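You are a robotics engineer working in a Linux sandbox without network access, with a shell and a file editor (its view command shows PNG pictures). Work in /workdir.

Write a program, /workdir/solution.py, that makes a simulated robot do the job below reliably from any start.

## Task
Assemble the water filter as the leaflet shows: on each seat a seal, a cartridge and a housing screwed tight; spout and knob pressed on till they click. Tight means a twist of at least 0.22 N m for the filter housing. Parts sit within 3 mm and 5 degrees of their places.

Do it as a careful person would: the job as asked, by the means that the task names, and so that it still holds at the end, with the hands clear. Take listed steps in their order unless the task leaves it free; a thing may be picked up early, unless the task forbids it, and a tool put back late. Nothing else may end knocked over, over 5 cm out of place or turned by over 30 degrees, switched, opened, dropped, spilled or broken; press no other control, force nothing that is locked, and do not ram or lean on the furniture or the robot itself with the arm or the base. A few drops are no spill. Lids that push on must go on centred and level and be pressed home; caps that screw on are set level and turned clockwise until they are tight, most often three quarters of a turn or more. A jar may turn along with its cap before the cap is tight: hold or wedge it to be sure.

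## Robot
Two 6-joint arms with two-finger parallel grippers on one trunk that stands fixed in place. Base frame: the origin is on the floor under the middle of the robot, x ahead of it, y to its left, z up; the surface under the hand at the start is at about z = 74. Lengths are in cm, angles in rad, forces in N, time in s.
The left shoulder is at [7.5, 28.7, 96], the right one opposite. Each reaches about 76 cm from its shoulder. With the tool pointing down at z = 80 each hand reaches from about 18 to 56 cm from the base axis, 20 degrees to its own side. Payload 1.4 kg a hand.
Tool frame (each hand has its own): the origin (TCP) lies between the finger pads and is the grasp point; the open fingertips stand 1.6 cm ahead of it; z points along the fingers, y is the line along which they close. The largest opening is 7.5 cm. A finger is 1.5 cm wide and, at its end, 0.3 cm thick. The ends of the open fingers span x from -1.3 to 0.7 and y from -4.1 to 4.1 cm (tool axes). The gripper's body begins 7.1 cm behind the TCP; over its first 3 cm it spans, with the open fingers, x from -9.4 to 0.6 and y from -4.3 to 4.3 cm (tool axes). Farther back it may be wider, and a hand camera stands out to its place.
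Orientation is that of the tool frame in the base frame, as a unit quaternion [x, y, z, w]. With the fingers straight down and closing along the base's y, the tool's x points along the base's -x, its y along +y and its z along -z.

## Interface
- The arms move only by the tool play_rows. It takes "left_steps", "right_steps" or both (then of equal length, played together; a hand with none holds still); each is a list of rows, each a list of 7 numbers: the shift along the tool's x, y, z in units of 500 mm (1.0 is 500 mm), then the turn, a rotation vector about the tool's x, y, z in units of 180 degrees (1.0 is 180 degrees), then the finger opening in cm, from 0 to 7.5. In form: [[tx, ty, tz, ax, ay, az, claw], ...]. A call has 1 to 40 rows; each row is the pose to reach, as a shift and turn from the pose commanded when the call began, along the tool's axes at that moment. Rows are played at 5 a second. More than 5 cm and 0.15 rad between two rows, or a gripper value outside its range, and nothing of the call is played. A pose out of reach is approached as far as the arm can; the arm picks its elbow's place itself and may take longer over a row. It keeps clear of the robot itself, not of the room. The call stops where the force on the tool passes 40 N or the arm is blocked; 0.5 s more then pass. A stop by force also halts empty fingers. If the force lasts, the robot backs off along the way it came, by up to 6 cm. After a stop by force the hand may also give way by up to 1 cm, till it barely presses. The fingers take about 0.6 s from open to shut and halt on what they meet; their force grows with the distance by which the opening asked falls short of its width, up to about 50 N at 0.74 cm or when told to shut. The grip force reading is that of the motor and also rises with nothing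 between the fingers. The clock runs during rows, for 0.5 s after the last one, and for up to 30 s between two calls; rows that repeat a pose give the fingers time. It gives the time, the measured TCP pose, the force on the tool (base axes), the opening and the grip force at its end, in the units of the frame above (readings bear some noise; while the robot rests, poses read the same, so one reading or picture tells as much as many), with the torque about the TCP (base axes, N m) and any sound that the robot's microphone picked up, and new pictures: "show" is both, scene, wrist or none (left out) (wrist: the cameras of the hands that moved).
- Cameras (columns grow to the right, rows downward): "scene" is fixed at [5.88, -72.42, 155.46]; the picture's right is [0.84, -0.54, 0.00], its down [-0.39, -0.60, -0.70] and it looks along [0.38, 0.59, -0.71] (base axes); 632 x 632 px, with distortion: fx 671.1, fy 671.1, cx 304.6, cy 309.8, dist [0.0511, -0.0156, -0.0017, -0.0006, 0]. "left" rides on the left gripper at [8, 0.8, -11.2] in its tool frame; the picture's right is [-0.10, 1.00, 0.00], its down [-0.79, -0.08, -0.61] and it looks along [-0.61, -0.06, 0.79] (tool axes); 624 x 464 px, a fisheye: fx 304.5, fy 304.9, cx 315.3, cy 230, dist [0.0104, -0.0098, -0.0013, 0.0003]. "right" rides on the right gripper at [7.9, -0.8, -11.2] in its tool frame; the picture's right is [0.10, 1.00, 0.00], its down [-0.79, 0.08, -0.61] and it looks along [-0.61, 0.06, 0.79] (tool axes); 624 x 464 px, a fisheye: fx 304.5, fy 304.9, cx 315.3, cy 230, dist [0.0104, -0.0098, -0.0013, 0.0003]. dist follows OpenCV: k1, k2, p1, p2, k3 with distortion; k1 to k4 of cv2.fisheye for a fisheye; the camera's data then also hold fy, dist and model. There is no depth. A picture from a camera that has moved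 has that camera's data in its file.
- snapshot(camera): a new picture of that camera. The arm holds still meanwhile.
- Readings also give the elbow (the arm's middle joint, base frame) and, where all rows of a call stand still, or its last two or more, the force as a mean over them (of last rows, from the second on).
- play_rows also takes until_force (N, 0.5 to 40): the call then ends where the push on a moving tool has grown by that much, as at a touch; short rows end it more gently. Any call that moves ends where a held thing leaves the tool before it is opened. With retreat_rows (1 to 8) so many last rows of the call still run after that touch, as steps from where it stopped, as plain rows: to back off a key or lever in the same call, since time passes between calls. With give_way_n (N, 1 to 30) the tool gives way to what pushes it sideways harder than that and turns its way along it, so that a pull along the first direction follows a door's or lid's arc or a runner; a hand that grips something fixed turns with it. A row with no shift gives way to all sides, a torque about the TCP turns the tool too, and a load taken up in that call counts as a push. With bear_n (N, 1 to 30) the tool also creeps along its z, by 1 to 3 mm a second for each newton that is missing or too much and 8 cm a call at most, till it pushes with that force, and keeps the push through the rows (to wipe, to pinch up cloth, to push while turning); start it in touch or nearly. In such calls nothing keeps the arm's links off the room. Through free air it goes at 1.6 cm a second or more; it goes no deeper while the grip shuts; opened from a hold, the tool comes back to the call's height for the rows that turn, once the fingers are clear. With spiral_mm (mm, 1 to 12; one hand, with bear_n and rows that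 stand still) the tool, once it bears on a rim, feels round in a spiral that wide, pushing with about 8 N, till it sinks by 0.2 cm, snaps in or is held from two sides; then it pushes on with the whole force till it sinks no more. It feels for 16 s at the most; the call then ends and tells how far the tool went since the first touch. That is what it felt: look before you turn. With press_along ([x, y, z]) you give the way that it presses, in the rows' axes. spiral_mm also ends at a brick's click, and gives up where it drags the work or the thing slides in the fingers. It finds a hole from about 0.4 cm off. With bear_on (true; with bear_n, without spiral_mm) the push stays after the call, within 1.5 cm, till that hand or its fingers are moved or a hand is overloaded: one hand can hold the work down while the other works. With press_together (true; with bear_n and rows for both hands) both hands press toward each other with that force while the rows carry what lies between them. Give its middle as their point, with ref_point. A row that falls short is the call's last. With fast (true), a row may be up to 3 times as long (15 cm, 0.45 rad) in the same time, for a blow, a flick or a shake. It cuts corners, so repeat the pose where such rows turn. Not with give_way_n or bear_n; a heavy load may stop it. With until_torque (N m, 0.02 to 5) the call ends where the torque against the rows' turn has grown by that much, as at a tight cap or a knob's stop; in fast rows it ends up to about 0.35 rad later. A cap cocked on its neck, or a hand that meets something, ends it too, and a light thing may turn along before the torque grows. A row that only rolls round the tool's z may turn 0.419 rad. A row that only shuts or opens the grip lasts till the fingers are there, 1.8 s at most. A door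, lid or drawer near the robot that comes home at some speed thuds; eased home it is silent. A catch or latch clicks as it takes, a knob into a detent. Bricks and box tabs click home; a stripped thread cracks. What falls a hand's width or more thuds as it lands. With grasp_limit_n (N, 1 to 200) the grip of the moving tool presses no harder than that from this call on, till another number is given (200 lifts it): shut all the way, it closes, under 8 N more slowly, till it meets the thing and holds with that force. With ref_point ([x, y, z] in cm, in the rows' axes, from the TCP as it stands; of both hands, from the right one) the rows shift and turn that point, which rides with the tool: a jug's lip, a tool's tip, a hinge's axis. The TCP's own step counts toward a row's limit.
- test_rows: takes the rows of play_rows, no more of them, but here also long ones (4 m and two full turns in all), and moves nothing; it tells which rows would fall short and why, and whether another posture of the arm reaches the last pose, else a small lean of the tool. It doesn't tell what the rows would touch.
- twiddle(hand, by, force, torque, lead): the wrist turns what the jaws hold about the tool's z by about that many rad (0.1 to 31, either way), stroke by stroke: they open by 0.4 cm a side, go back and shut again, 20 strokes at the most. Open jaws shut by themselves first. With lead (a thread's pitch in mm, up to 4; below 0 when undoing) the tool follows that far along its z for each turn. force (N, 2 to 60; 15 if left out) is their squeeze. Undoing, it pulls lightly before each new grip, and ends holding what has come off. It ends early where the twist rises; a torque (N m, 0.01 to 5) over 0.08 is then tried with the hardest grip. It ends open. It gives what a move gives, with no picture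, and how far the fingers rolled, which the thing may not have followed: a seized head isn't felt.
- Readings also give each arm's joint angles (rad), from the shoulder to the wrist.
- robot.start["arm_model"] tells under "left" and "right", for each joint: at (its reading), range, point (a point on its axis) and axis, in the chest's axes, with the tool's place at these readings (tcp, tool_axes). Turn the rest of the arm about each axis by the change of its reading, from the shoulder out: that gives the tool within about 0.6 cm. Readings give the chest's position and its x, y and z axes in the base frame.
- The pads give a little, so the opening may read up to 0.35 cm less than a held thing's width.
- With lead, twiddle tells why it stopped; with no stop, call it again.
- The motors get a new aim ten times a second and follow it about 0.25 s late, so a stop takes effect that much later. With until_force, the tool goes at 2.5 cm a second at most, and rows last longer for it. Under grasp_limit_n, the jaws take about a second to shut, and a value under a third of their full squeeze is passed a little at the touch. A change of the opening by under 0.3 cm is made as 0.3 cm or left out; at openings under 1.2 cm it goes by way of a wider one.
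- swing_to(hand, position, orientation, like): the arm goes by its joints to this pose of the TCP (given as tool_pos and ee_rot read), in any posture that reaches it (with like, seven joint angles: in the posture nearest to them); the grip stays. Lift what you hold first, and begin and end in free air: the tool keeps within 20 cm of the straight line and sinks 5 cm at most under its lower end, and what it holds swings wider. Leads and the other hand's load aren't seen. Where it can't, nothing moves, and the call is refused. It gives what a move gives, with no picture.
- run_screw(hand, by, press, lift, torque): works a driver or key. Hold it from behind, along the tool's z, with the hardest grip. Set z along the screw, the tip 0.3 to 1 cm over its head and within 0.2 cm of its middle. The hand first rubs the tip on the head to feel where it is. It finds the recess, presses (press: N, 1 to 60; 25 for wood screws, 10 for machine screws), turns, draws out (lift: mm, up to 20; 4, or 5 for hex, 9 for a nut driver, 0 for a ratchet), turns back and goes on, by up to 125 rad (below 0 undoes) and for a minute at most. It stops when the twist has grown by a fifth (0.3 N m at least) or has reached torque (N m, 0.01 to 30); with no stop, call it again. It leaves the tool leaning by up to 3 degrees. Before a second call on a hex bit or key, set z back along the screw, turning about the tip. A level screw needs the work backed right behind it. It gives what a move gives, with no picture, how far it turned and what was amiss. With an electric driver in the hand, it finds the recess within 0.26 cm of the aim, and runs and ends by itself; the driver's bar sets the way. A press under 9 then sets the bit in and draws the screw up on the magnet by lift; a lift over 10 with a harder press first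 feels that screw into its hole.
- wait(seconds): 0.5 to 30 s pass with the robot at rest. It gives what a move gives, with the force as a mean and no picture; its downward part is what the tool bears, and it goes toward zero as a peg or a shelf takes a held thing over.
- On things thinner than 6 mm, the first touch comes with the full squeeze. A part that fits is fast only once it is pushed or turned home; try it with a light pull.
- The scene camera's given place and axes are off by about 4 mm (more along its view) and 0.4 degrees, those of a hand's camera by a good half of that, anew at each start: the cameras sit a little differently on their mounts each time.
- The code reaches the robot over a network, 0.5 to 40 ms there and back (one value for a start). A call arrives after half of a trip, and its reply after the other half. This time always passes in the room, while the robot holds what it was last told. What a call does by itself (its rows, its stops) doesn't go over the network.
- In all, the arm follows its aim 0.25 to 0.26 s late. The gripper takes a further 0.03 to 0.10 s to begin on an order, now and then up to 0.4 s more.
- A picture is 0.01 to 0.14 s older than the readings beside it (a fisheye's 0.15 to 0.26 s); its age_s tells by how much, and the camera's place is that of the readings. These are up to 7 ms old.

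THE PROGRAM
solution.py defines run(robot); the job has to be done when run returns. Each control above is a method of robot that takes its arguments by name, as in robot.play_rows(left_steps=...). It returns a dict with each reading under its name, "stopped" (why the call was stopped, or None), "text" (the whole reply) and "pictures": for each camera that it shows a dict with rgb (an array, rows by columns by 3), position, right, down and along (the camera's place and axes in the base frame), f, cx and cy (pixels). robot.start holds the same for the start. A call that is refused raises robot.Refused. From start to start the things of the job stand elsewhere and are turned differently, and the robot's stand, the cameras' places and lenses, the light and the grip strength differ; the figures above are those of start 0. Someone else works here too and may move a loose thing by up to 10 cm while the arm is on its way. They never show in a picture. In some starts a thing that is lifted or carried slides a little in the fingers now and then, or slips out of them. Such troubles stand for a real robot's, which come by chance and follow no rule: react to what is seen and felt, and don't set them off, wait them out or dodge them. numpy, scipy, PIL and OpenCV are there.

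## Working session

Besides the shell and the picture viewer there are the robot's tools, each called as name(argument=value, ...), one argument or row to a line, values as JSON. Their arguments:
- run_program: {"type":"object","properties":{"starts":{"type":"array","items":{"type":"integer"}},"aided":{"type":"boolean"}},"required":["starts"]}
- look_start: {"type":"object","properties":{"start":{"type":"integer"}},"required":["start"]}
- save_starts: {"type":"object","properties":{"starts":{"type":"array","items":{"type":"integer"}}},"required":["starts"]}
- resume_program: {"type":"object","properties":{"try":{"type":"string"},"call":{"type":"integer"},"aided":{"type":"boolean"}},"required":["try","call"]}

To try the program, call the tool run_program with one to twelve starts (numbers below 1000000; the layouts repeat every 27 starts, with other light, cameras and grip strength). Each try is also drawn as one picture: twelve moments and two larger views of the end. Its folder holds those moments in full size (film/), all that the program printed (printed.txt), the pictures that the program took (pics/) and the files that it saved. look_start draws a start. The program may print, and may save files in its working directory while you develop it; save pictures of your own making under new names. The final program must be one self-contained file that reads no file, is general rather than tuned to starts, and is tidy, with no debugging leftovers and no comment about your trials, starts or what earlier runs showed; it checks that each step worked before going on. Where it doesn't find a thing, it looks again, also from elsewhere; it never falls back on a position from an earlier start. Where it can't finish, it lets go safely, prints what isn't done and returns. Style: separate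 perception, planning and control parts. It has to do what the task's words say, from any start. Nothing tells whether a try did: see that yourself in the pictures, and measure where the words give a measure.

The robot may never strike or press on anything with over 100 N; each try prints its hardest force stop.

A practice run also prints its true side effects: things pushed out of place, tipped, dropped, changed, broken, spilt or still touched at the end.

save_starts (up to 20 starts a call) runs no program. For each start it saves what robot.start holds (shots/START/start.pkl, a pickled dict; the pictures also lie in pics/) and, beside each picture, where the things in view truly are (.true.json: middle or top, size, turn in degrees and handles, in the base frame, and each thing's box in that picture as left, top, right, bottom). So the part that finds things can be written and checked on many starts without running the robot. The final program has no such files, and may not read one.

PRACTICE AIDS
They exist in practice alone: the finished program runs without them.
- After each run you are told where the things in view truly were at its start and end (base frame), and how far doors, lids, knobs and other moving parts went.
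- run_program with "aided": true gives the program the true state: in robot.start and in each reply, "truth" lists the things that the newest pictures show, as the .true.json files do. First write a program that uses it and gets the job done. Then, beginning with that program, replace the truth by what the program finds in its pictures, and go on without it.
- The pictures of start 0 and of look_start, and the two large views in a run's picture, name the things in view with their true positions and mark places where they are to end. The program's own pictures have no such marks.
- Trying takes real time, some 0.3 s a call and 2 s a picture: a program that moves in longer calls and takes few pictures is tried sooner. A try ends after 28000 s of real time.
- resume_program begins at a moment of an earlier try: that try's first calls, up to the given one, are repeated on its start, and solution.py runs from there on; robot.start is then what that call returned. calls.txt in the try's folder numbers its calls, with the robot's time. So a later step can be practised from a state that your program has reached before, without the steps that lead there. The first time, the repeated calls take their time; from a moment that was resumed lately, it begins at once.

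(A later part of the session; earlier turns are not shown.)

```bash
cd /workdir && cat src/a_*.py src/b_*.py src/c1_*.py src/c2_*.py
```

```text
"""Assembles the water filter: three seals, three cartridges, three housings, knob and spout.

The program has five parts: geometry, models (parts and arms), perception, planning and control,
followed by the task that ties them together. Lengths are in cm, angles in rad, forces in N.
"""
import itertools
from dataclasses import dataclass
from functools import cached_property, partial

import cv2
import numpy as np
from scipy.ndimage import gaussian_filter1d
from scipy.spatial.transform import Rotation

cv2.setNumThreads(1)


class Mishap(Exception):
    """Something did not go as planned; the step may be tried again."""


# ======================================================================================
# Geometry
# ======================================================================================

X, Y, Z = np.eye(3)
DOWN = np.diag([-1.0, 1.0, -1.0])
DEG = np.pi / 180


def norm(v):
    return np.linalg.norm(v, axis=-1)


def unit(v):
    v = np.asarray(v, float)
    return v / (norm(v)[..., None] + 1e-12)


def dot(a, b):
    return (a * b).sum(-1)


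def wrap(angle):
    return (angle + np.pi) % (2 * np.pi) - np.pi


def heading(v):
    return np.arctan2(v[..., 1], v[..., 0])


def angle_between(a, b):
    return np.arctan2(norm(np.cross(a, b)), dot(a, b))


def rot(vector):
    return Rotation.from_rotvec(vector).as_matrix()


def rotvec(matrix):
    return Rotation.from_matrix(matrix).as_rotvec()


def axis_rot(axis, angle):
    """Rotation matrices about coordinate axis 0, 1 or 2, for an array of angles."""
    c, s = np.cos(angle), np.sin(angle)
    i, j = (axis + 1) % 3, (axis + 2) % 3
    R = np.zeros(np.shape(angle) + (3, 3))
    R[..., axis, axis] = 1
    R[..., i, i], R[..., i, j], R[..., j, i], R[..., j, j] = c, -s, s, c
    return R


def rx(angle):
    return axis_rot(0, angle)


def ry(angle):
    return axis_rot(1, angle)


def rz(angle):
    return axis_rot(2, angle)


ROUND = rz(np.arange(24) * np.pi / 12)


def turn_onto(a, b):
    """The shortest rotation that takes direction a to direction b."""
    axis = np.cross(a, b)
    if norm(axis) < 1e-9:
        return np.eye(3) if a @ b > 0 else rot(np.pi * unit(np.cross(a, [0.6, 0.8, 0.1])))
    return rot(unit(axis) * angle_between(a, b))


def pose(R=np.eye(3), p=(0, 0, 0)):
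    R, p = np.asarray(R, float), np.asarray(p, float)
    T = np.zeros(np.broadcast_shapes(R.shape[:-2], p.shape[:-1]) + (4, 4))
    T[..., :3, :3], T[..., :3, 3], T[..., 3, 3] = R, p, 1
    return T


def inv(T):
    R = np.swapaxes(T[..., :3, :3], -1, -2)
    return pose(R, -(R @ T[..., :3, 3:])[..., 0])


def apply(T, points):
    """Points (n x 3) moved by a pose, or by each of an array of poses."""
    moved = np.asarray(points, float) @ np.swapaxes(T[..., :3, :3], -1, -2)
    return moved + (T[:3, 3] if T.ndim == 2 else T[..., None, :3, 3])


def shifted(T, shift):
    return pose(T[..., :3, :3], T[..., :3, 3] + shift)


def turned(T, R, centre):
    """The pose T after the rotation R about a fixed point."""
    return pose(R, centre - R @ centre) @ T


def gap(A, B):
    """Distance and angle between two poses."""
    return norm(A[:3, 3] - B[:3, 3]), norm(rotvec(A[:3, :3].T @ B[:3, :3]))


def between(A, B, steps):
    """Evenly spaced poses from A (left out) to B."""
    t = np.arange(1, steps + 1)[:, None] / steps
    turn = rot(t * rotvec(B[:3, :3] @ A[:3, :3].T))
    return pose(turn @ A[:3, :3], A[:3, 3] + t * (B[:3, 3] - A[:3, 3]))


def gauss_newton(residual, x, rounds=4):
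    for _ in range(rounds):
        r = residual(x)
        J = np.array([(residual(x + 1e-5 * e) - r) / 1e-5 for e in np.eye(len(x))]).T
        x = x - np.linalg.lstsq(J, r, rcond=None)[0]
    return x


# ======================================================================================
# Model of an arm
# ======================================================================================

SIDES = ("left", "right")
JOINT_AXES = (2, 1, 1, 1, 0, 2)
STIFFNESS = np.array([80.0, 80, 80, 10, 10, 10])                 # N m / rad
DEAD_BAND = np.array([0.17, 0.45, 0.45, 0.3, 0.28, 0.28]) * DEG  # joint friction over stiffness
WIDEST = 7.5
WRIST_TO_TCP = np.array([-4.4, 0, -16.63])


class Chain:
    """Closed-form kinematics. At zero the upper arm is upright, the forearm level, the tool down."""

    def __init__(self, origin, stretch=np.zeros(4)):
        self.origin = np.asarray(origin, float)
        self.shoulder, self.upper, self.fore, self.wrist = np.array([2, 26.4, 24.5, 7.4]) + stretch

    def frames(self, q):
        """The frames of the six links and of the tool."""
        q = np.asarray(q, float)
        links = (0 * X, self.shoulder * X, self.upper * Z, self.fore * X + 6 * Z, -self.wrist * Z, 0 * X)
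        R, p, frames = np.eye(3), self.origin, []
        for j, link in enumerate(links):
            p = p + R @ link
            R = R @ axis_rot(JOINT_AXES[j], q[..., j])
            frames.append(pose(R, p))
        return frames + [pose(R @ DOWN, p + R @ WRIST_TO_TCP)]

    def tool(self, q):
        return self.frames(q)[-1]

    def joints(self, T):
        """Joint angles for tool poses, and the reach (cm) that is left over."""
        R = T[..., :3, :3] @ DOWN
        w = T[..., :3, 3] - R @ WRIST_TO_TCP - self.origin
        pan = np.arctan2(w[..., 1], w[..., 0])
        R = rz(-pan) @ R
        pitch = np.arctan2(R[..., 0, 2], R[..., 2, 2])
        yaw = np.arcsin(np.clip(-R[..., 1, 2], -1, 1))
        roll = np.arctan2(R[..., 1, 0], R[..., 1, 1])
        x = np.hypot(w[..., 0], w[..., 1]) - self.shoulder + self.wrist * np.sin(pitch)
        z = w[..., 2] + self.wrist * np.cos(pitch)
        a, b, d = self.upper, np.hypot(self.fore, 6), np.hypot(x, z)
        bend = np.arccos(np.clip((d * d - a * a - b * b) / (2 * a * b), -1, 1))
        shoulder = np.arctan2(x, z) - np.arctan2(b * np.sin(bend), a + b * np.cos(bend))
        elbow = bend - np.arctan2(self.fore, 6)
        return np.stack([pan, shoulder, elbow, pitch - shoulder - elbow, yaw, roll], -1), a + b - d

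    def jacobian(self, q, point):
        """Speed (m) of a point on the tool and turn of the tool, for each joint."""
        frames = self.frames(q)
        axes = np.array([frames[j][:3, JOINT_AXES[j]] for j in range(6)])
        levers = np.array([point - frames[j][:3, 3] for j in range(6)]) / 100
        return np.c_[np.cross(axes, levers), axes].T


class ArmModel:
    """An arm as its motors read it and as it truly is; the difference is calibrated from pictures."""

    # joint offsets, sag of shoulder and wrist, place of the arm, link lengths, camera mount
    PRIOR = np.r_[np.zeros(6), 0.5 * DEG, 0.5 * DEG, np.zeros(13)]
    SPREAD = np.r_[np.array([2, 1.5, 1.5, 3, 3, 3, 0.4, 0.3]) * DEG, 0.3, 0.3, 0.3,
                   [0.12] * 4, [0.2 * DEG] * 3, [0.05] * 3]

    def __init__(self, start, side):
        used = [0, 1, 3, 4, 5, 6]
        self.side, self.used = side, used
        self.sign = np.array([-1.0, 1, 1, 1, 1, 1] if side == "left" else [1.0, 1, 1, 1, -1, -1])
        self.zero = np.array([0, 0, 1, 1, 1, 0]) * np.pi / 2
        limits = (np.array(start["arm_model"][side]["range"])[used] - self.zero[:, None]) * self.sign[:, None]
        self.low, self.high = limits.min(1), limits.max(1)
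        self.nominal = Chain(np.array(start["arm_model"][side]["point"][0]) * [1, 1, 0] + start["chest position"])
        self.mount = inv(self.read_pose(start)) @ camera_pose(start["pictures"][side])
        self.sightings = []       # motor angles, the filter base's pose in the camera's frame, its weight
        self.set_parameters(self.PRIOR)

    def set_parameters(self, x):
        self.parameters = x
        self.true = Chain(self.nominal.origin + x[8:11], x[11:15])

    def error(self, q):
        """How far the true joint angles lie from the motors' readings."""
        x = self.parameters
        e = np.broadcast_to(x[:6], q.shape).copy()
        e[..., 1] += x[6] * np.sin(q[..., 1])
        e[..., 3] -= x[7] * np.sin(q[..., 1] + q[..., 2] + q[..., 3])
        return e

    def read_joints(self, reading):
        return (np.array(reading[self.side + "_joint angles"])[self.used] - self.zero) * self.sign

    def read_pose(self, reading):
        """The tool's pose as the motors have it."""
        return pose(self.nominal.tool(self.read_joints(reading))[:3, :3], reading[self.side + "_tool_pos"])

    def motor_state(self, reading):
        """Motor angles, refined by the tool's position, which is read more finely than they are."""
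        q = self.read_joints(reading)
        T = self.nominal.tool(q)
        J = self.nominal.jacobian(q, T[:3, 3])[:3]
        miss = (np.array(reading[self.side + "_tool_pos"]) - T[:3, 3]) / 100
        return q + J.T @ np.linalg.solve(J @ J.T + 0.02 * np.eye(3), miss)

    def frames(self, q):
        return self.true.frames(q + self.error(q))

    def tool(self, q):
        return self.frames(q)[-1]

    def solve(self, T):
        """Motor angles that truly bring the tool to T, and their margin to the arm's limits (rad)."""
        q, spare = self.true.joints(T)
        q = q - self.error(q)
        margin = np.minimum(q - self.low, self.high - q).min(-1)
        return q, np.minimum(margin, spare / 6)

    def camera(self, q):
        x = self.parameters
        return self.tool(q) @ self.mount @ pose(rot(x[15:18]), x[18:21])

    def misses(self, base):
        """How far each sighting puts the filter base from where it is, measured by that sighting's noise."""
        if not self.sightings:
            return np.zeros((0, 6))
        q, seen, weight = map(np.array, zip(*self.sightings))
        seen = self.camera(q) @ seen
        e = np.c_[rotvec(seen[:, :3, :3] @ base[:3, :3].T), seen[:, :3, 3] - base[:3, 3]]
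        return (weight @ e[..., None])[..., 0]


def camera_pose(picture):
    u, _, v = np.linalg.svd(np.c_[picture["right"], picture["down"], picture["along"]])
    return pose(u @ v, picture["position"])


# ======================================================================================
# Models of the parts. A part's frame has its origin in the face that is set down on the
# filter base, and z up. The base's frame has x toward the tap end.
# ======================================================================================

TABLE = 74.0
BASE_LEVEL, DECK, NECK_TOP, PEG_TOP = TABLE + 0.5, 3.1, 4.5, 6.1
NECK_RADIUS, PEG_RADIUS, HOUSING_HOME = 2.31, 0.59, 3.6
SEATS = (-11.5, -2.7, 6.1)
KNOB_STEM, SPOUT_STUB = np.array([13.5, -3.03, 4.85]), np.array([13.5, 2.26, 5.6])
SEAL_INNER, SEAL_OUTER, SEAL_HEIGHT = 2.4, 2.85, 0.5
BEND, HOLDER_PEG = np.array([3.0, 0, 12.6]), np.array([-3.0, 0, 3])
SEEN, WOOD, FOREIGN, TIMBER, RED, ORANGE, BLUE, BLACK, PALE, GREY = 2 ** np.arange(10, dtype=np.uint16)

# For each sort of edge: a mix of red, green and blue that is higher inside, whether its sign is
# to be trusted, the least slope that counts and how far off (pixels) it may be found.
EDGES = {
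    "deck": (0, 0, 1, True, 12, 1), "foot": (-0.4, 0, 1, True, 4, 1), "dot": (0, 0, -1, True, 8, 1),
    "shade": (-0.3, -0.5, -0.2, True, 2, 1), "any": (0.3, 0.5, 0.2, False, 3, 1), "brass": (1, 1, -2, True, 12, 1),
    "red": (1, -1.8, 0, True, 8, 1), "blue": (-1, 0, 1, True, 7, 1), "orange": (1, 0, -2, True, 9, 1),
    "black": (-0.6, -0.4, 0, True, 5, 1), "white": (0, 0.3, 0.7, False, 4, 1), "clear": (-0.55, 0, 1, True, 2, 2),
    "collar": (-1, 0, 1, True, 5, 3.5), "chrome": (-0.5, 0.5, 0.5, False, 4, 1.3),
    "timber": (0.4, 0.6, 0, True, 4, 1), "finger": (-0.6, -0.3, -0.1, True, 5, 1),
}


@dataclass
class Outline:
    """Points on the outline of a thing, the outline's direction there and the way out of the thing."""
    points: np.ndarray
    tangents: np.ndarray
    outward: np.ndarray
    sorts: np.ndarray

    def __getitem__(self, keep):
        return Outline(self.points[keep], self.tangents[keep], self.outward[keep], self.sorts[keep])

    def moved(self, T):
        return Outline(apply(T, self.points), self.tangents @ T[:3, :3].T, self.outward @ T[:3, :3].T, self.sorts)

    @cached_property
    def table(self):
        return np.array([EDGES[sort] for sort in self.sorts], np.float32).reshape(-1, 6)

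    def facing(self, eye):
        return self[dot(eye - self.points, self.outward) > 0]


def edge(sort, points, tangents, outward):
    points, tangents, outward = np.broadcast_arrays(points, tangents, outward)
    return Outline(points, tangents, outward, np.full(len(points), sort))


def joined(outlines):
    return Outline(*[np.concatenate([getattr(o, name) for o in outlines])
                     for name in ("points", "tangents", "outward", "sorts")])


def segment(sort, a, b, count, outward):
    t = 0.1 + 0.8 * (np.arange(count)[:, None] + 0.5) / count
    return edge(sort, a + t * (b - a), unit(b - a), outward)


def spokes(count):
    return rz(np.arange(count) * 2 * np.pi / count) @ X


def circle(sort, centre, radius, count):
    out = spokes(count)
    return edge(sort, centre + radius * out, np.cross(Z, out), out)


def swept(sort, eye, spine, out, width, low, high, fillet, inner=False):
    """Outline of a rounded section, `width` deep, that is swept along a level curve."""
    tangents = np.cross(Z, out)
    normal = unit(np.cross(tangents, spine + (low + high) / 2 * Z - eye))
    normal *= np.where((dot(normal, out) > 0) != inner, 1, -1)[:, None]
    points = spine - (width - fillet if inner else fillet) * out + fillet * normal
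    points[:, 2] += np.where(normal[:, 2] > 0, high - fillet, low + fillet)
    return edge(sort, points, tangents, normal)


def rims(sort, eye, radius, low, high, fillet, count, wall=None):
    """Outline of the ends of a cylinder or, with a wall, of the hole in it."""
    out = spokes(count)
    return swept(sort, eye, radius * out, out, wall, low, high, fillet, wall is not None)


def flanks(sort, eye, centre, radius, low, high, count):
    """The two straight sides of an upright cylinder."""
    way = (eye - centre)[:2]
    spread = np.arccos(min(radius / norm(way), 1))
    out = rz(np.arctan2(way[1], way[0]) + np.repeat([spread, -spread], count)) @ X
    heights = np.tile(np.linspace(low, high, count), 2)[:, None]
    return edge(sort, centre * [1, 1, 0] + radius * out + heights * Z, Z, out)


def deck_border():
    """Points round the base's body, and the way out at each."""
    points, outs = [], []
    for quarter in range(4):
        a, b, count = (16.5, 5.5, 18) if quarter % 2 == 0 else (5.5, 16.5, 58)
        along = ((np.arange(count) + 0.5) / count * 2 - 1)[:, None] * (b - 1.87)
        corner = rz((np.arange(6) + 0.5) * np.pi / 12) @ X
        R = rz(quarter * np.pi / 2).T
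        points += [(a * X + along * Y) @ R, (1.87 * corner + [a - 1.87, b - 1.87, 0]) @ R]
        outs += [np.tile(X, (count, 1)) @ R, corner @ R]
    return np.vstack(points), np.vstack(outs)


DECK_BORDER = deck_border()


def base_body_outline(eye):
    border, out = DECK_BORDER
    near = dot(eye - border, out) > 0
    return joined([swept("deck", eye, border, out, 0, 0, DECK, 0.3)[~near],
< truncated lines 398-451 >
...= SPOUT_SPINE
    side = unit(np.cross(way, spine - eye))
    flange = rims("chrome", eye, 1.27, 0, 0.5, 0.05, 24)
    return joined([edge("chrome", spine + 0.38 * s * side, way, s * side) for s in (1, -1)]
                  + [flanks("chrome", eye, 0 * X, 1.03, 1.0, 2.6, 6), flange[flange.points[:, 2] < 0.25]])


def board_outline(length, width, eye):
    corners = np.array([[1, 1], [-1, 1], [-1, -1], [1, -1], [1, 1]]) @ [X * length / 2, Y * width / 2] + Z
    return joined([segment("timber", a, b, int(norm(b - a) * 1.3), np.cross(unit(b - a), Z))
                   for a, b in itertools.pairwise(corners)])


def holder_outline(eye):
    return joined([board_outline(12, 7, eye), flanks("shade", eye, HOLDER_PEG, 0.5, 1.2, 2.2, 12)])


def finger_outline(hand, eye):
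    """The wide open fingers and their rack, in the tool's frame; `hand` is 1 for left, -1 for right."""
    rim = np.array([[-4.1, 3.94, -2.24], [-0.75, 3.79, 1.66], [0.51, 3.81, 1.71], [0.53, 4.08, 1.76],
                    [0.52, 4.58, -0.99], [0.51, 6.04, -4.45], [0.96, 5.92, -5.58]])
    rack = np.array([[0.65, 0.6, -6.34], [0.64, 3, -6.33], [0.6, 0.24, -6.5], [0.01, 0.25, -7.11]]) * [1, hand, 1]
    pieces = [segment("finger", *rack[:2], 10, Z), segment("finger", *rack[2:], 4, -hand * Y)]
    for mirror in ([1, 1, 1], [1, -1, 1]):
        pieces += [segment("finger", a * mirror, b * mirror, count, out * mirror)
                   for a, b, count, out in zip(rim, rim[1:], (16, 4, 3, 10, 12, 5), (-Y, -Y, Z, Y, Y, Y))]
    return joined(pieces)


@dataclass
class Solid:
    """An upright box with rounded upright edges, or only its wall. A cylinder is one, too."""
    frame: np.ndarray
    half: np.ndarray
    corner: float = 0.0
    wall: float = 0.0

    def moved(self, T):
        return Solid(T @ self.frame, self.half, self.corner, self.wall)

    def grown(self, margin):
        return Solid(self.frame, self.half + margin, self.corner + margin, self.wall and self.wall + 2 * margin)

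    def distance(self, points):
        p = abs((points - self.frame[:3, 3]) @ self.frame[:3, :3]) - self.half
        x, y, z = p[..., 0] + self.corner, p[..., 1] + self.corner, p[..., 2]
        side = np.hypot(np.maximum(x, 0), np.maximum(y, 0)) + np.minimum(np.maximum(x, y), 0) - self.corner
        if self.wall:
            side = abs(side + self.wall / 2) - self.wall / 2
        return np.hypot(np.maximum(side, 0), np.maximum(z, 0)) + np.minimum(np.maximum(side, z), 0)

    def surface(self, margin):
        """Points round the solid, a margin outside it."""
        out = spokes(12) @ rz(np.pi / 12)
        ring = np.sign(out) * (self.half - self.corner) + (self.corner + margin) * out
        ring = np.vstack([ring + t * (np.roll(ring, 1, 0) - ring) for t in (0, 1 / 3, 2 / 3)])
        heights = np.linspace(-1, 1, 2 + int(self.half[2] / 3)) * (self.half[2] + margin)
        return apply(self.frame, (ring + heights[:, None, None] * Z).reshape(-1, 3))


def box(x, y, z, corner=0.0):
    spans = np.array([x, y, z], float)
    return Solid(pose(p=spans.mean(1)), np.ptp(spans, axis=1) / 2, corner)


def cylinder(radius, low, high, centre=0 * X, wall=0.0):
    middle = [centre[0], centre[1], (low + high) / 2]
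    return Solid(pose(p=middle), np.array([radius, radius, (high - low) / 2]), radius, wall)


def rod(radius, a, b):
    return cylinder(radius, 0, norm(b - a)).moved(pose(turn_onto(Z, unit(b - a)), a))


def balls(radius, points):
    points = np.asarray(points, float).reshape(-1, 3)
    return np.c_[points, np.full(len(points), radius)]


def column(radius, low, high):
    """Balls that fill a cylinder."""
    size = min(radius / 2, (high - low) / 2)
    heights = np.linspace(low + size, high - size, 1 + int((high - low) / size / 2))
    return balls(size, (radius - size) * spokes(8) + heights[:, None, None] * Z)


@dataclass
class Grasps:
    """Ways to hold a part: the tool's pose in the part's frame, the openings and a price for each."""
    poses: np.ndarray
    width: np.ndarray
    opening: np.ndarray
    price: np.ndarray

    def __add__(self, other):
        return Grasps(*map(np.concatenate, zip(vars(self).values(), vars(other).values())))


def grasps(rows):
    return Grasps(*map(np.array, zip(*rows)))


def across(height, lean, depth, turn=0):
    """The tool's pose when it leans by an angle and its fingertips reach past a point on the axis."""
    return pose(rz(turn * DEG) @ ry(-lean * DEG) @ DOWN, height * Z) @ pose(p=(depth - 1.6) * Z)


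def pinch(lean, below):
    """The tool's pose across a wall that runs along x, with the lower corner of the fingertips below z = 0."""
    corner = [0.3 * np.sign(lean), 0, -below]
    return pose(ry(-lean * DEG) @ DOWN, corner) @ pose(p=[-0.65 * np.sign(lean), 0, -1.6])


LEANS = (-135, -120, -105, -90, -75, -60, -45, -30, -15, 0, 10, 20, 30, 38, 45, 52, 60, 68, 75, 82, 90, 105, 120, 135)


@dataclass(eq=False)
class Kind:
    """All that is known of a sort of thing."""
    name: str
    outline: object           # gives the outline as seen from an eye
    solids: list
    paints: list              # colours, each with the solids that show it
    rests: tuple = (pose(),)  # its poses at rest on a level surface at height 0
    balls: np.ndarray = None
    grasps: Grasps = None
    squeeze: float = 30.0
    round: bool = False       # a turn about its z changes nothing
    floors: tuple = (0,)      # heights above the table at which it may rest
    sure: float = 0.5         # the share of its outline that must be found
    turning: Grasps = None    # ways to turn or press it on its site

    @cached_property
    def centre(self):
        points = np.vstack([solid.surface(0) for solid in self.solids])
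        return (points.min(0) + points.max(0)) / 2


def lying(radius):
    return pose(ry(np.pi / 2), radius * Z)


def cartridge(name, colour):
    body = [cylinder(1.9, 0, 7.5)]
    return Kind(name + " cartridge", partial(cartridge_outline, name), body, [(colour, body)],
                (pose(), lying(1.9)), column(1.9, 0, 7.5),
                grasps((across(height, lean, 1.2), 3.7, 5.8, 0.2 * (height < 6) + abs(lean) / 150)
                       for height in (6, 4.5) for lean in LEANS), round=True)


def seal():
    ring = [cylinder(SEAL_OUTER, 0, SEAL_HEIGHT, wall=SEAL_OUTER - SEAL_INNER)]
    return Kind("seal", seal_outline, ring, [(RED, ring)], (pose(),), balls(0.3, 2.63 * spokes(16) + 0.25 * Z),
                grasps((shifted(pinch(lean, below), 2.68 * side * Y), 0.47, 1.3, abs(lean - 10) / 100 + 1.5 * (below < 0))
                       for lean in (-10, 10, 20, 30, 38, 45, 52, 58) for side in (1, -1) for below in (0.35, -0.08)),
                squeeze=12, round=True, floors=(1.6, 0, 4.2))


def housing():
    collar, body = cylinder(2.85, 0, 1.6), cylinder(2.7, 1.6, 9.9)
    return Kind("housing", housing_outline, [collar, body], [(BLUE, [collar]), (GREY, [body])],
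                (lying(2.8), pose()), column(2.85, 0, 10),
                grasps((across(height, lean, 1.3), 5.54, opening, abs(height - 7) / 15 + (opening < 7) / 2)
                       for height in (7.8, 6.3, 4.5) for lean in LEANS for opening in (7.4, 6.4)), round=True,
                turning=grasps((across(height, lean, 1.3), 5.54, opening, 7.4 - opening + (height < 7.5) / 4)
                               for height in (7.6, 6.8) for lean in (0, 10, 20, 30, 38, 45, 52, 60)
                               for opening in (7.4, 6.8)))


def knob():
    body = [cylinder(1.38, 0, 1.9)]
    return Kind("knob", knob_outline, body, [(BLUE, body)], (pose(), lying(1.38)), column(1.38, 0, 1.9),
                grasps((across(1.25, lean, 0.45), 2.68, 4.6, abs(lean - 10) / 100) for lean in LEANS), round=True,
                turning=grasps((across(1.25, lean, 0.45), 2.68, 4.6, lean / 40) for lean in (0, 10, 20, 30, 38, 45, 52)))


def spout():
    spine, way = SPOUT_SPINE
    tube = [rod(0.45, a, b) for a, b in itertools.pairwise(spine[[0, 14, 18, 22, 26, 30, 32]])]
    socket = [cylinder(1.45, 0, 0.5), cylinder(1.25, 0, 3.2), cylinder(0.8, 3.2, 4.4)]
    places = [pose(np.c_[along * way[i], np.cross(face * Y, along * way[i]), face * Y], spine[i])
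              for i in (2, 4, 9, 16, 19, 22, 25, 28, 31) for along in (1, -1) for face in (1, -1)]
    return Kind("spout", spout_outline, socket + tube, [(GREY, socket[:2]), (GREY, tube)],
                tuple(pose(ry(93.5 * DEG) @ rz(side * np.pi / 2), 1.4 * Z) for side in (1, -1)),
                np.vstack([balls(1.3, np.array([[1.2], [2.6]]) * Z), balls(0.55, spine[::2])]),
                grasps((place @ pinch(lean, below), 0.78, 2.4, (below < 0.5) / 2 + (norm(place[:3, 3] - 6 * Z) / 8) ** 2)
                       for place in places for lean in (-28, -22, -15, 0, 15, 28, 38, 45, 52) for below in (0.8, 0.35)),
                squeeze=200, floors=(0, 1), sure=0.3,
                turning=grasps((across(height, lean, 1.0), 0.78, 3.0, (lean - 62) / 30 + (height > 6) / 3)
                               for height in (5.3, 6.3) for lean in (63, 68, 75)))


def filter_base():
    body = box((-16.5, 16.5), (-5.5, 5.5), (-0.5, DECK), 1.87)
    fittings = [rod(0.8, np.array([-18.5, 0, 1.5]), 1.5 * Z - 16 * X), cylinder(0.4, DECK, KNOB_STEM[2], KNOB_STEM),
                cylinder(0.5, DECK, SPOUT_STUB[2], SPOUT_STUB)]
    seats = [cylinder(radius, DECK, top, x * X) for x in SEATS
             for radius, top in ((NECK_RADIUS, NECK_TOP), (PEG_RADIUS, PEG_TOP))]
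    return Kind("filter base", base_outline, [body] + fittings + seats, [(PALE, [body])], (pose(p=0.5 * Z),))


def board(name, outline, length, fittings):
    plate = box((-length / 2, length / 2), (-3.5, 3.5), (0, 1))
    return Kind(name, outline, [plate] + fittings, [(TIMBER, [plate])], sure=0.55)


SEAL, HOUSING, KNOB, SPOUT, BASE = seal(), housing(), knob(), spout(), filter_base()
CARTRIDGES = (cartridge("white", PALE), cartridge("black", BLACK), cartridge("orange", ORANGE))
SEAL_REST = board("seal rest", partial(board_outline, 25, 7), 25,
                  [box((-12.5, 12.5), sorted((0.95 * side, 1.48 * side)), (0, 1.6)) for side in (1, -1)])
HOLDER = board("spout holder", holder_outline, 12, [cylinder(0.55, 0, HOLDER_PEG[2], HOLDER_PEG)])
INVENTORY = {HOUSING: 3, **dict.fromkeys(CARTRIDGES, 1), KNOB: 1, SEAL: 3, SPOUT: 1, SEAL_REST: 1, HOLDER: 1}
SITES = ([(f"seal on seat {n + 1}", SEAL, x * X, NECK_TOP, DECK) for n, x in enumerate(SEATS)]
         + [(kind.name, kind, x * X, PEG_TOP, 4.6) for kind, x in zip(CARTRIDGES, SEATS)]
         + [(f"housing on seat {n + 1}", HOUSING, x * X, 12.1, 4.3) for n, x in enumerate(SEATS)]
         + [("knob", KNOB, KNOB_STEM, KNOB_STEM[2], 3.85), ("spout", SPOUT, SPOUT_STUB, SPOUT_STUB[2], 3.85)])
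FURNITURE = [box((-100, 200), (-200, 200), (0, TABLE)), box((-50, 16.5), (-45, 45), (0, 88.5)), cylinder(8, 88, 170),
             cylinder(6, 88, 100, [6, 29]), cylinder(6, 88, 100, [6, -29])]

LOOSE, LOST, HELD, FITTED = "loose", "lost", "held", "fitted"


@dataclass(eq=False)
class Thing:
    kind: Kind
    pose: np.ndarray          # if it is lost, where it was last
    state: str = LOOSE

    @property
    def centre(self):
        return apply(self.pose, self.kind.centre)

    @property
    def solids(self):
        return [solid.moved(self.pose) for solid in self.kind.solids]


@dataclass(eq=False)
class Site:
    """A place on the filter base, with the heights of a part's underside as it goes on."""
    name: str
    kind: Kind
    spot: np.ndarray
    entry: float              # here it meets what it goes over
    rest: float               # this far it sinks without force
    thing: Thing = None

    def pose(self, base, height):
        return base @ pose(p=[self.spot[0], self.spot[1], height])


class World:
    """What is known of the table and of the things on it."""

    def __init__(self):
        self.base, self.things = None, []
        self.walls = list(FURNITURE)
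        self.table = np.zeros((0, 3))     # points well inside the table's edges

    def all(self, *states, kind=None):
        return [thing for thing in self.things if thing.state in states and kind in (None, thing.kind)]

    def lacks(self, kind):
        return len(self.all(LOOSE, HELD, FITTED, kind=kind)) < INVENTORY[kind]

    def add(self, thing):
        """Enters a thing that has been found, in place of the nearest lost one of its kind."""
        lost = self.all(LOST, kind=thing.kind)
        if lost:
            self.things.remove(min(lost, key=lambda other: norm(other.centre - thing.centre)))
        self.things.append(thing)

    def solids(self, *without):
        """The obstacles. A lost thing counts as one until it has been found elsewhere."""
        things = [thing for thing in self.all(LOOSE, LOST, FITTED) if thing not in without]
        return self.walls + [solid for thing in things for solid in thing.solids]

    def blockers(self, thing):
        """The solids that may hide a part of a thing."""
        return [solid.grown(0.25 * (thing is self.base)) for other in self.all(LOOSE, FITTED)
                if other is not thing and norm(other.centre - thing.centre) < 32
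                and (other.kind is not SEAL or thing is self.base) for solid in other.solids]

    def place_base(self, base):
        if self.base is None:
            self.base = Thing(BASE, base, FITTED)
            self.things.append(self.base)
        move = base @ inv(self.base.pose)
        for thing in self.all(FITTED):
            thing.pose = move @ thing.pose


def clearance(points, radii, solids, limit=3.0):
    """How far each ball stays from the nearest solid, up to a limit."""
    flat = points.reshape(-1, 3)
    radii = np.broadcast_to(radii, points.shape[:-1]).ravel()
    least = np.full(len(flat), float(limit))
    low, high = (flat.T - radii - limit).copy(), (flat.T + radii + limit).copy()
    lowest, highest = low.min(1, initial=np.inf), high.max(1, initial=-np.inf)
    for solid in solids:
        extent, middle = abs(solid.frame[:3, :3]) @ solid.half, solid.frame[:3, 3]
        if (lowest < middle + extent).all() and (highest > middle - extent).all():
            near = np.flatnonzero(((low < (middle + extent)[:, None]) & (high > (middle - extent)[:, None])).all(0))
            least[near] = np.minimum(least[near], solid.distance(flat[near]) - radii[near])
    return least.reshape(points.shape[:-1])


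def arm_solids(model, q):
    """A generous hull of a whole arm."""
    frames = model.frames(q)
    joints = [frames[0][:3, 3] - 7 * Z, frames[1][:3, 3], frames[2][:3, 3], apply(frames[2], [6, 0, 6]),
              frames[3][:3, 3], apply(frames[-1], [-4.4, 0, -14])]
    hand = [box((-10, 1.5), (-6.5, 6.5), (-17, -5)), box((-5, 1), (-5.5, 5.5), (-5, 2)), box((0, 11), (-2, 2), (-14, -9))]
    return ([rod(5, a - 3 * unit(b - a), b + 3 * unit(b - a)) for a, b in itertools.pairwise(joints)]
            + [solid.moved(frames[-1]) for solid in hand])
```

```bash
cd /workdir && sed -n 108,170p src/c1_*.py; cat src/d1_*.py
```

```text
        points += [(a * X + along * Y) @ R, (1.87 * corner + [a - 1.87, b - 1.87, 0]) @ R]
        outs += [np.tile(X, (count, 1)) @ R, corner @ R]
    return np.vstack(points), np.vstack(outs)


DECK_BORDER = deck_border()


def base_body_outline(eye):
    border, out = DECK_BORDER
    near = dot(eye - border, out) > 0
    return joined([swept("deck", eye, border, out, 0, 0, DECK, 0.3)[~near],
                   edge("foot", border, np.cross(Z, out), out - Z)[near]]
                  + [circle("dot", np.array([x, -4.2, DECK]), 0.7, 14) for x in SEATS])


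def deck_outline(eye):
    border, out = DECK_BORDER
    return edge("deck", border - 0.1 * out + (DECK - 0.1) * Z, np.cross(Z, out), out)


def base_outline(eye):
    pieces = [base_body_outline(eye), flanks("brass", eye, KNOB_STEM, 0.37, 4.0, 4.6, 4)]
    for x in SEATS:
        pieces += [circle("shade", x * X + DECK * Z, NECK_RADIUS, 30).facing(eye),
                   flanks("any", eye, x * X, PEG_RADIUS, NECK_TOP + 0.3, PEG_TOP - 0.4, 4)]
    return joined(pieces)


def seal_outline(eye):
    return joined([rims("red", eye, SEAL_OUTER, 0, SEAL_HEIGHT, 0.12, 48),
                   rims("red", eye, SEAL_OUTER, 0, SEAL_HEIGHT, 0.12, 40, SEAL_OUTER - SEAL_INNER)])


def cartridge_outline(colour, eye):
    return joined([rims(colour, eye, 1.9, 0.3 * (colour == "orange"), 7.5, 0.3, 40),
                   flanks(colour, eye, 0 * X, 1.84, 0.8, 6.4, 14)])


def knob_outline(eye):
    return joined([rims("blue", eye, 1.37, 0, 1.9, 0.12, 40), flanks("blue", eye, 0 * X, 1.37, 0.3, 1.6, 6)])


def housing_outline(eye):
    out = spokes(40)
    near = dot(eye - 2.8 * out, out) > 0
    mouth = edge("blue", 2.81 * out, np.cross(Z, out), -Z)
    sort, radius = ("collar", 2.6) if eye[2] > 2.5 else ("blue", 2.81)
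    shoulder = edge(sort, radius * out + 1.6 * Z, np.cross(Z, out), Z)
    dome = rims("clear", eye, 2.59, 1.6, 9.7, 0.55, 24)
    return joined([mouth[near | (eye[2] < 0)], shoulder[near], flanks("blue", eye, 0 * X, 2.83, 0.2, 1.4, 5),
                   flanks("clear", eye, 0 * X, 2.6, 2.8, 8.8, 10), dome[dome.points[:, 2] > 5]])


def spout_spine():
    """Points along the middle of the spout's tube, and its direction at each."""
    turn = ry(np.linspace(0, np.pi, 17))
    points = [np.linspace(4.4, 12, 14)[:, None] * Z, BEND - 3 * turn @ X, [[6, 0, 12], [6, 0, 11.5]]]
    return np.vstack(points), np.vstack([np.tile(Z, (14, 1)), turn @ Z, [-Z, -Z]])


SPOUT_SPINE = spout_spine()



# ======================================================================================
# Perception: pictures, edges and the fitting of poses
# ======================================================================================

def box_corners(*spans):
    return np.array(list(itertools.product(*spans)), float)


def gripper_hulls(hand, opening):
    """Convex pieces, in the tool's frame, that cover the gripper as its camera sees it."""
    tip, kink = box_corners((-0.7, 0.65), (0, 0.35), (1.65,)), box_corners((-2.8, 0.7), (0, 0.9), (-1.1,))
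    waist, root = box_corners((-5.4, 0.8), (0, 2.3), (-4.3,)), box_corners((-9, 1.2), (0, 2.45), (-5.6, -7.2))
    finger = [np.vstack([tip, kink]), np.vstack([kink, waist]), np.vstack([waist, root])]
    hulls = [(piece + opening / 2 * Y) * [1, side, 1] for piece in finger for side in (1, -1)]
    rack = box_corners((0, 0.9), (hand * (opening / 2 - 3.6), hand * (opening / 2 + 2)), (-6.2, -7.3))
    return hulls + [rack, box_corners((-9, 0.6), (-4.6, 4.6), (-7, -10)), box_corners((-8, -1), (-3.2, 3.2), (-9, -16))]


class View:
    """A picture, the pose of the camera that took it and the part of it that the robot leaves free."""

    def __init__(self, picture, camera, gain=1.0, gripper=(), arms=()):
        self.rgb, self.camera, self.gain = picture["rgb"], camera, np.float32(gain)
        self.f, self.lens = picture["f"], np.array(picture["dist"], float)
        self.matrix = np.array([[picture["f"], 0, picture["cx"]], [0, picture["fy"], picture["cy"]], [0, 0, 1]])
        self.side = self.joints = self.tool = None      # of the arm that carries the camera
        self.fisheye = picture["model"] == "fisheye"
        self.free = np.zeros(self.rgb.shape[:2], np.uint8)
        cv2.circle(self.free, (int(picture["cx"]), int(picture["cy"])), int(1.04 * self.f), 255, -1)
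        self.cover([between_corners(hull) for hull in gripper] + [solid.surface(0) for solid in arms])
        self.free = cv2.erode(self.free, np.ones((5, 5), np.uint8), borderValue=0)

    @property
    def eye(self):
        return self.camera[:3, 3]

    def pixels(self, points):
        """Where points that are given in the camera's frame show."""
        x, y, z, k = points[..., 0], points[..., 1], points[..., 2], self.lens
        if self.fisheye:
            r = np.hypot(x, y) + 1e-9
            t = np.minimum(np.arctan2(r, z), 1.5)
            s = t * t
            scale = t * (1 + s * (k[0] + s * (k[1] + s * (k[2] + s * k[3])))) / r
            x, y = x * scale, y * scale
        else:
            x, y = x / z, y / z
            s = x * x + y * y
            scale = 1 + s * (k[0] + s * (k[1] + s * k[4]))
            x, y = (x * scale + 2 * k[2] * x * y + k[3] * (s + 2 * x * x),
                    y * scale + k[2] * (s + 2 * y * y) + 2 * k[3] * x * y)
        return np.stack([x, y], -1) * np.diag(self.matrix)[:2] + self.matrix[:2, 2]

    def project(self, points):
        return self.pixels((points - self.eye) @ self.camera[:3, :3])

    def silhouette(self, hulls):
        """The pixels that convex pieces cover."""
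        mask = np.zeros(self.rgb.shape[:2], np.uint8)
        for hull in hulls:
            points = (hull - self.eye) @ self.camera[:3, :3]
            points = points[points[:, 2] > (0.1 if self.fisheye else 0.6) * norm(points)]
            if len(points) > 2:
                cv2.fillConvexPoly(mask, cv2.convexHull(np.round(self.pixels(points)).astype(np.int32)), 1)
        return mask > 0

    def cover(self, hulls):
        self.free[self.silhouette(hulls)] = 0

    def colours(self):
        """The colour classes that each free pixel belongs to."""
        rgb = cv2.GaussianBlur(self.rgb, (0, 0), 0.8) * self.gain + 4
        warm, yellow, green = np.log(rgb[..., 0] / rgb[..., 1]), np.log(rgb[..., 1] / rgb[..., 2]), rgb[..., 1]
        black = green < 34
        wood = ~black & (abs(warm - 0.33) < 0.19) & (abs(yellow - 0.55) < 0.42) & (warm + yellow > 0.38)
        blue = ~black & (warm + yellow < -0.55)
        grey = ~blue & (warm + yellow < 0.38)
        red = ~black & (warm > 0.56) & (yellow < warm + 0.25)
        classes = {SEEN: True, WOOD: wood, FOREIGN: ~wood, TIMBER: wood & (green > 135) & (warm < 0.33), RED: red,
                   ORANGE: ~black & ~red & (warm > 0.48) & (yellow > 1.0), BLUE: blue, BLACK: black,
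                   PALE: grey & (green > 85), GREY: grey}
        return sum(flag * np.uint16(mask) for flag, mask in classes.items()) * (self.free > 0)

    def sample(self, image, pixels):
        grid = pixels.reshape(-1, pixels.shape[-2], 2).astype(np.float32)
        values = cv2.remap(image, grid, None, cv2.INTER_LINEAR)
        return values.reshape(pixels.shape[:-1] + image.shape[2:])

    def shows(self, points):
        ahead = (points - self.eye) @ self.camera[:3, 2] > 0
        return ahead & (self.sample(self.free, self.project(points)) > 250)

    def rank(self, outline, poses, reach):
        """How well a model's outline parts inside from outside at each of many poses (-1 to 1)."""
        soft = cv2.GaussianBlur(self.rgb, (0, 0), reach / 2.5)
        table = outline.table
        scores = []
        for batch in np.array_split(inv(self.camera) @ poses, 1 + len(poses) * len(table) // 50000):
            points, turn = apply(batch, outline.points), np.swapaxes(batch[:, :3, :3], 1, 2)
            normal = np.cross(outline.tangents @ turn, points)
            normal = unit(normal) * (np.sign(dot(normal, outline.outward @ turn)) * norm(points))[..., None]
            pixels = self.pixels(np.array([points + s * reach / self.f * normal for s in (-1, 1)]))
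            inside, outside = self.sample(soft, pixels).astype(np.float32)
            step = np.clip(dot(inside - outside, table[:, :3] * self.gain) / (6 * table[:, 4]), -1, 1)
            step = np.where(table[:, 3] > 0, step, abs(step))
            scores.append((step * (self.sample(self.free, pixels).min(0) > 250)).mean(1))
        return np.concatenate(scores)

    def find_edges(self, outline, width):
        """Seeks each point's edge up to `width` pixels across the outline.

        Gives which points are in view, which were found, and the normals of the planes through
        the eye in which they were found.
        """
        rays = outline.points - self.eye
        pixel = norm(rays)[:, None] / self.f
        normal = unit(np.cross(outline.tangents, rays))
        normal *= np.sign(dot(normal, outline.outward))[:, None]
        steps = np.arange(-width - 2, width + 2.01, 0.5)
        lines = outline.points[:, None] + (normal * pixel)[:, None] * steps[:, None]
        pixels = self.project(np.array([lines + k * (outline.tangents * pixel)[:, None] for k in (-1, 0, 1)]))
        table = outline.table
        signal = dot(self.sample(self.rgb, pixels).mean(0), table[:, None, :3] * self.gain)
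        slope = -2 * gaussian_filter1d(signal, 1.5, axis=1, order=1, mode="nearest")
        free = self.sample(self.free, pixels[1]) > 250
        slope = np.where(table[:, 3:4] > 0, slope, abs(slope))
        rows = np.arange(len(rays))
        i = 4 + np.argmax((slope * free * np.exp(-0.35 * (steps / width) ** 2))[:, 4:-4], 1)
        for _ in range(2):
            i = np.clip(i + (slope[rows, i + 1] > slope[rows, i]) - (slope[rows, i - 1] > slope[rows, i]),
                        2, len(steps) - 3)
        a, b, c = slope[rows, i - 1], slope[rows, i], slope[rows, i + 1]
        offset = steps[i] + 0.5 * np.clip(0.5 * (a - c) / np.minimum(a - 2 * b + c, -1e-6), -1, 1)
        planes = unit(np.cross(outline.tangents, rays + normal * pixel * offset[:, None]))
        return free[:, len(steps) // 2], free[rows, i] & (b > table[:, 4]) & (b >= a) & (b >= c), planes


def between_corners(corners):
    """Corners of a convex piece and points between them, since a fisheye bends straight lines."""
    a, b = np.triu_indices(len(corners), 1)
    return np.vstack([corners] + [corners[a] * t + corners[b] * (1 - t) for t in (0.25, 0.5, 0.75)])


@dataclass
class Fit:
    pose: np.ndarray
    support: float           # share of the outline in view that lies on an edge
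    in_view: float           # share of the outline that is in view
    information: np.ndarray


def fit_pose(view, outline_of, guess, spread, widths, frame, blockers=(), start=None):
    """Draws a model's outline onto the edges in a view.

    The pose may turn about and shift along the axes of `frame` by some `spread` from the guess. Points
    of the outline that lie behind one of the `blockers` are left out. The search sets out from `start`.
    """
    prior = np.diag(1 / np.asarray(spread, float) ** 2)
    local, eye = inv(frame) @ guess, apply(inv(frame), view.eye)
    T = guess if start is None else start
    step = inv(frame) @ T @ inv(local)
    x = np.r_[rotvec(step[:3, :3]), step[:3, 3]]
    for width in widths:
        model = outline_of(apply(inv(T), view.eye))
        outline = model.moved(T)
        visible, found, planes = view.find_edges(outline, width)
        visible &= ~hidden(outline.points, view.eye, blockers)
        found &= visible
        points, planes = model.points[found], planes[found] @ frame[:3, :3]
        scales = (view.f / norm(outline.points - view.eye) / outline.table[:, 5])[found]
        for _ in range(4):
            P = apply(pose(rot(x[:3]), x[3:]) @ local, points)
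            miss = dot(planes, P - eye) * scales
            J = np.c_[np.cross(P - x[3:], planes), planes] * scales[:, None]
            weighted = J.T / (1 + (miss / max(width / 3, 0.7)) ** 2) ** 2 / max(width / 3, 1) ** 2
            information = weighted @ J + prior
            x = x - np.linalg.solve(information, weighted @ miss + prior @ x)
        T = frame @ pose(rot(x[:3]), x[3:]) @ local
    return Fit(T, (abs(miss) < 1).sum() / max(visible.sum(), 8), visible.mean(), information)


def hidden(points, eye, solids):
    """Which points lie behind a solid."""
    if not len(solids):
        return np.zeros(len(points), bool)
    along = np.linspace(0.12, 1, 22)[:, None] ** 2 * 0.8
    return clearance(points[:, None] + along * (eye - points)[:, None], 0, solids, 0).min(1) < -0.08


def variations(guess, frame, spans, steps):
    """Poses on a grid of turns about, and shifts along, the axes of a frame."""
    axes = [np.linspace(-span, span, 2 * round(span / step) + 1) if span else [0] for span, step in zip(spans, steps)]
    x = np.stack(np.meshgrid(*axes), -1).reshape(-1, 6)
    return frame @ pose(rot(x[:, :3]), x[:, 3:]) @ inv(frame) @ guess


def best_of(view, outline_of, guess, poses, reach):
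    scores = view.rank(outline_of(apply(inv(guess), view.eye)), poses, reach)
    return poses[np.argmax(scores)], scores.max()
```

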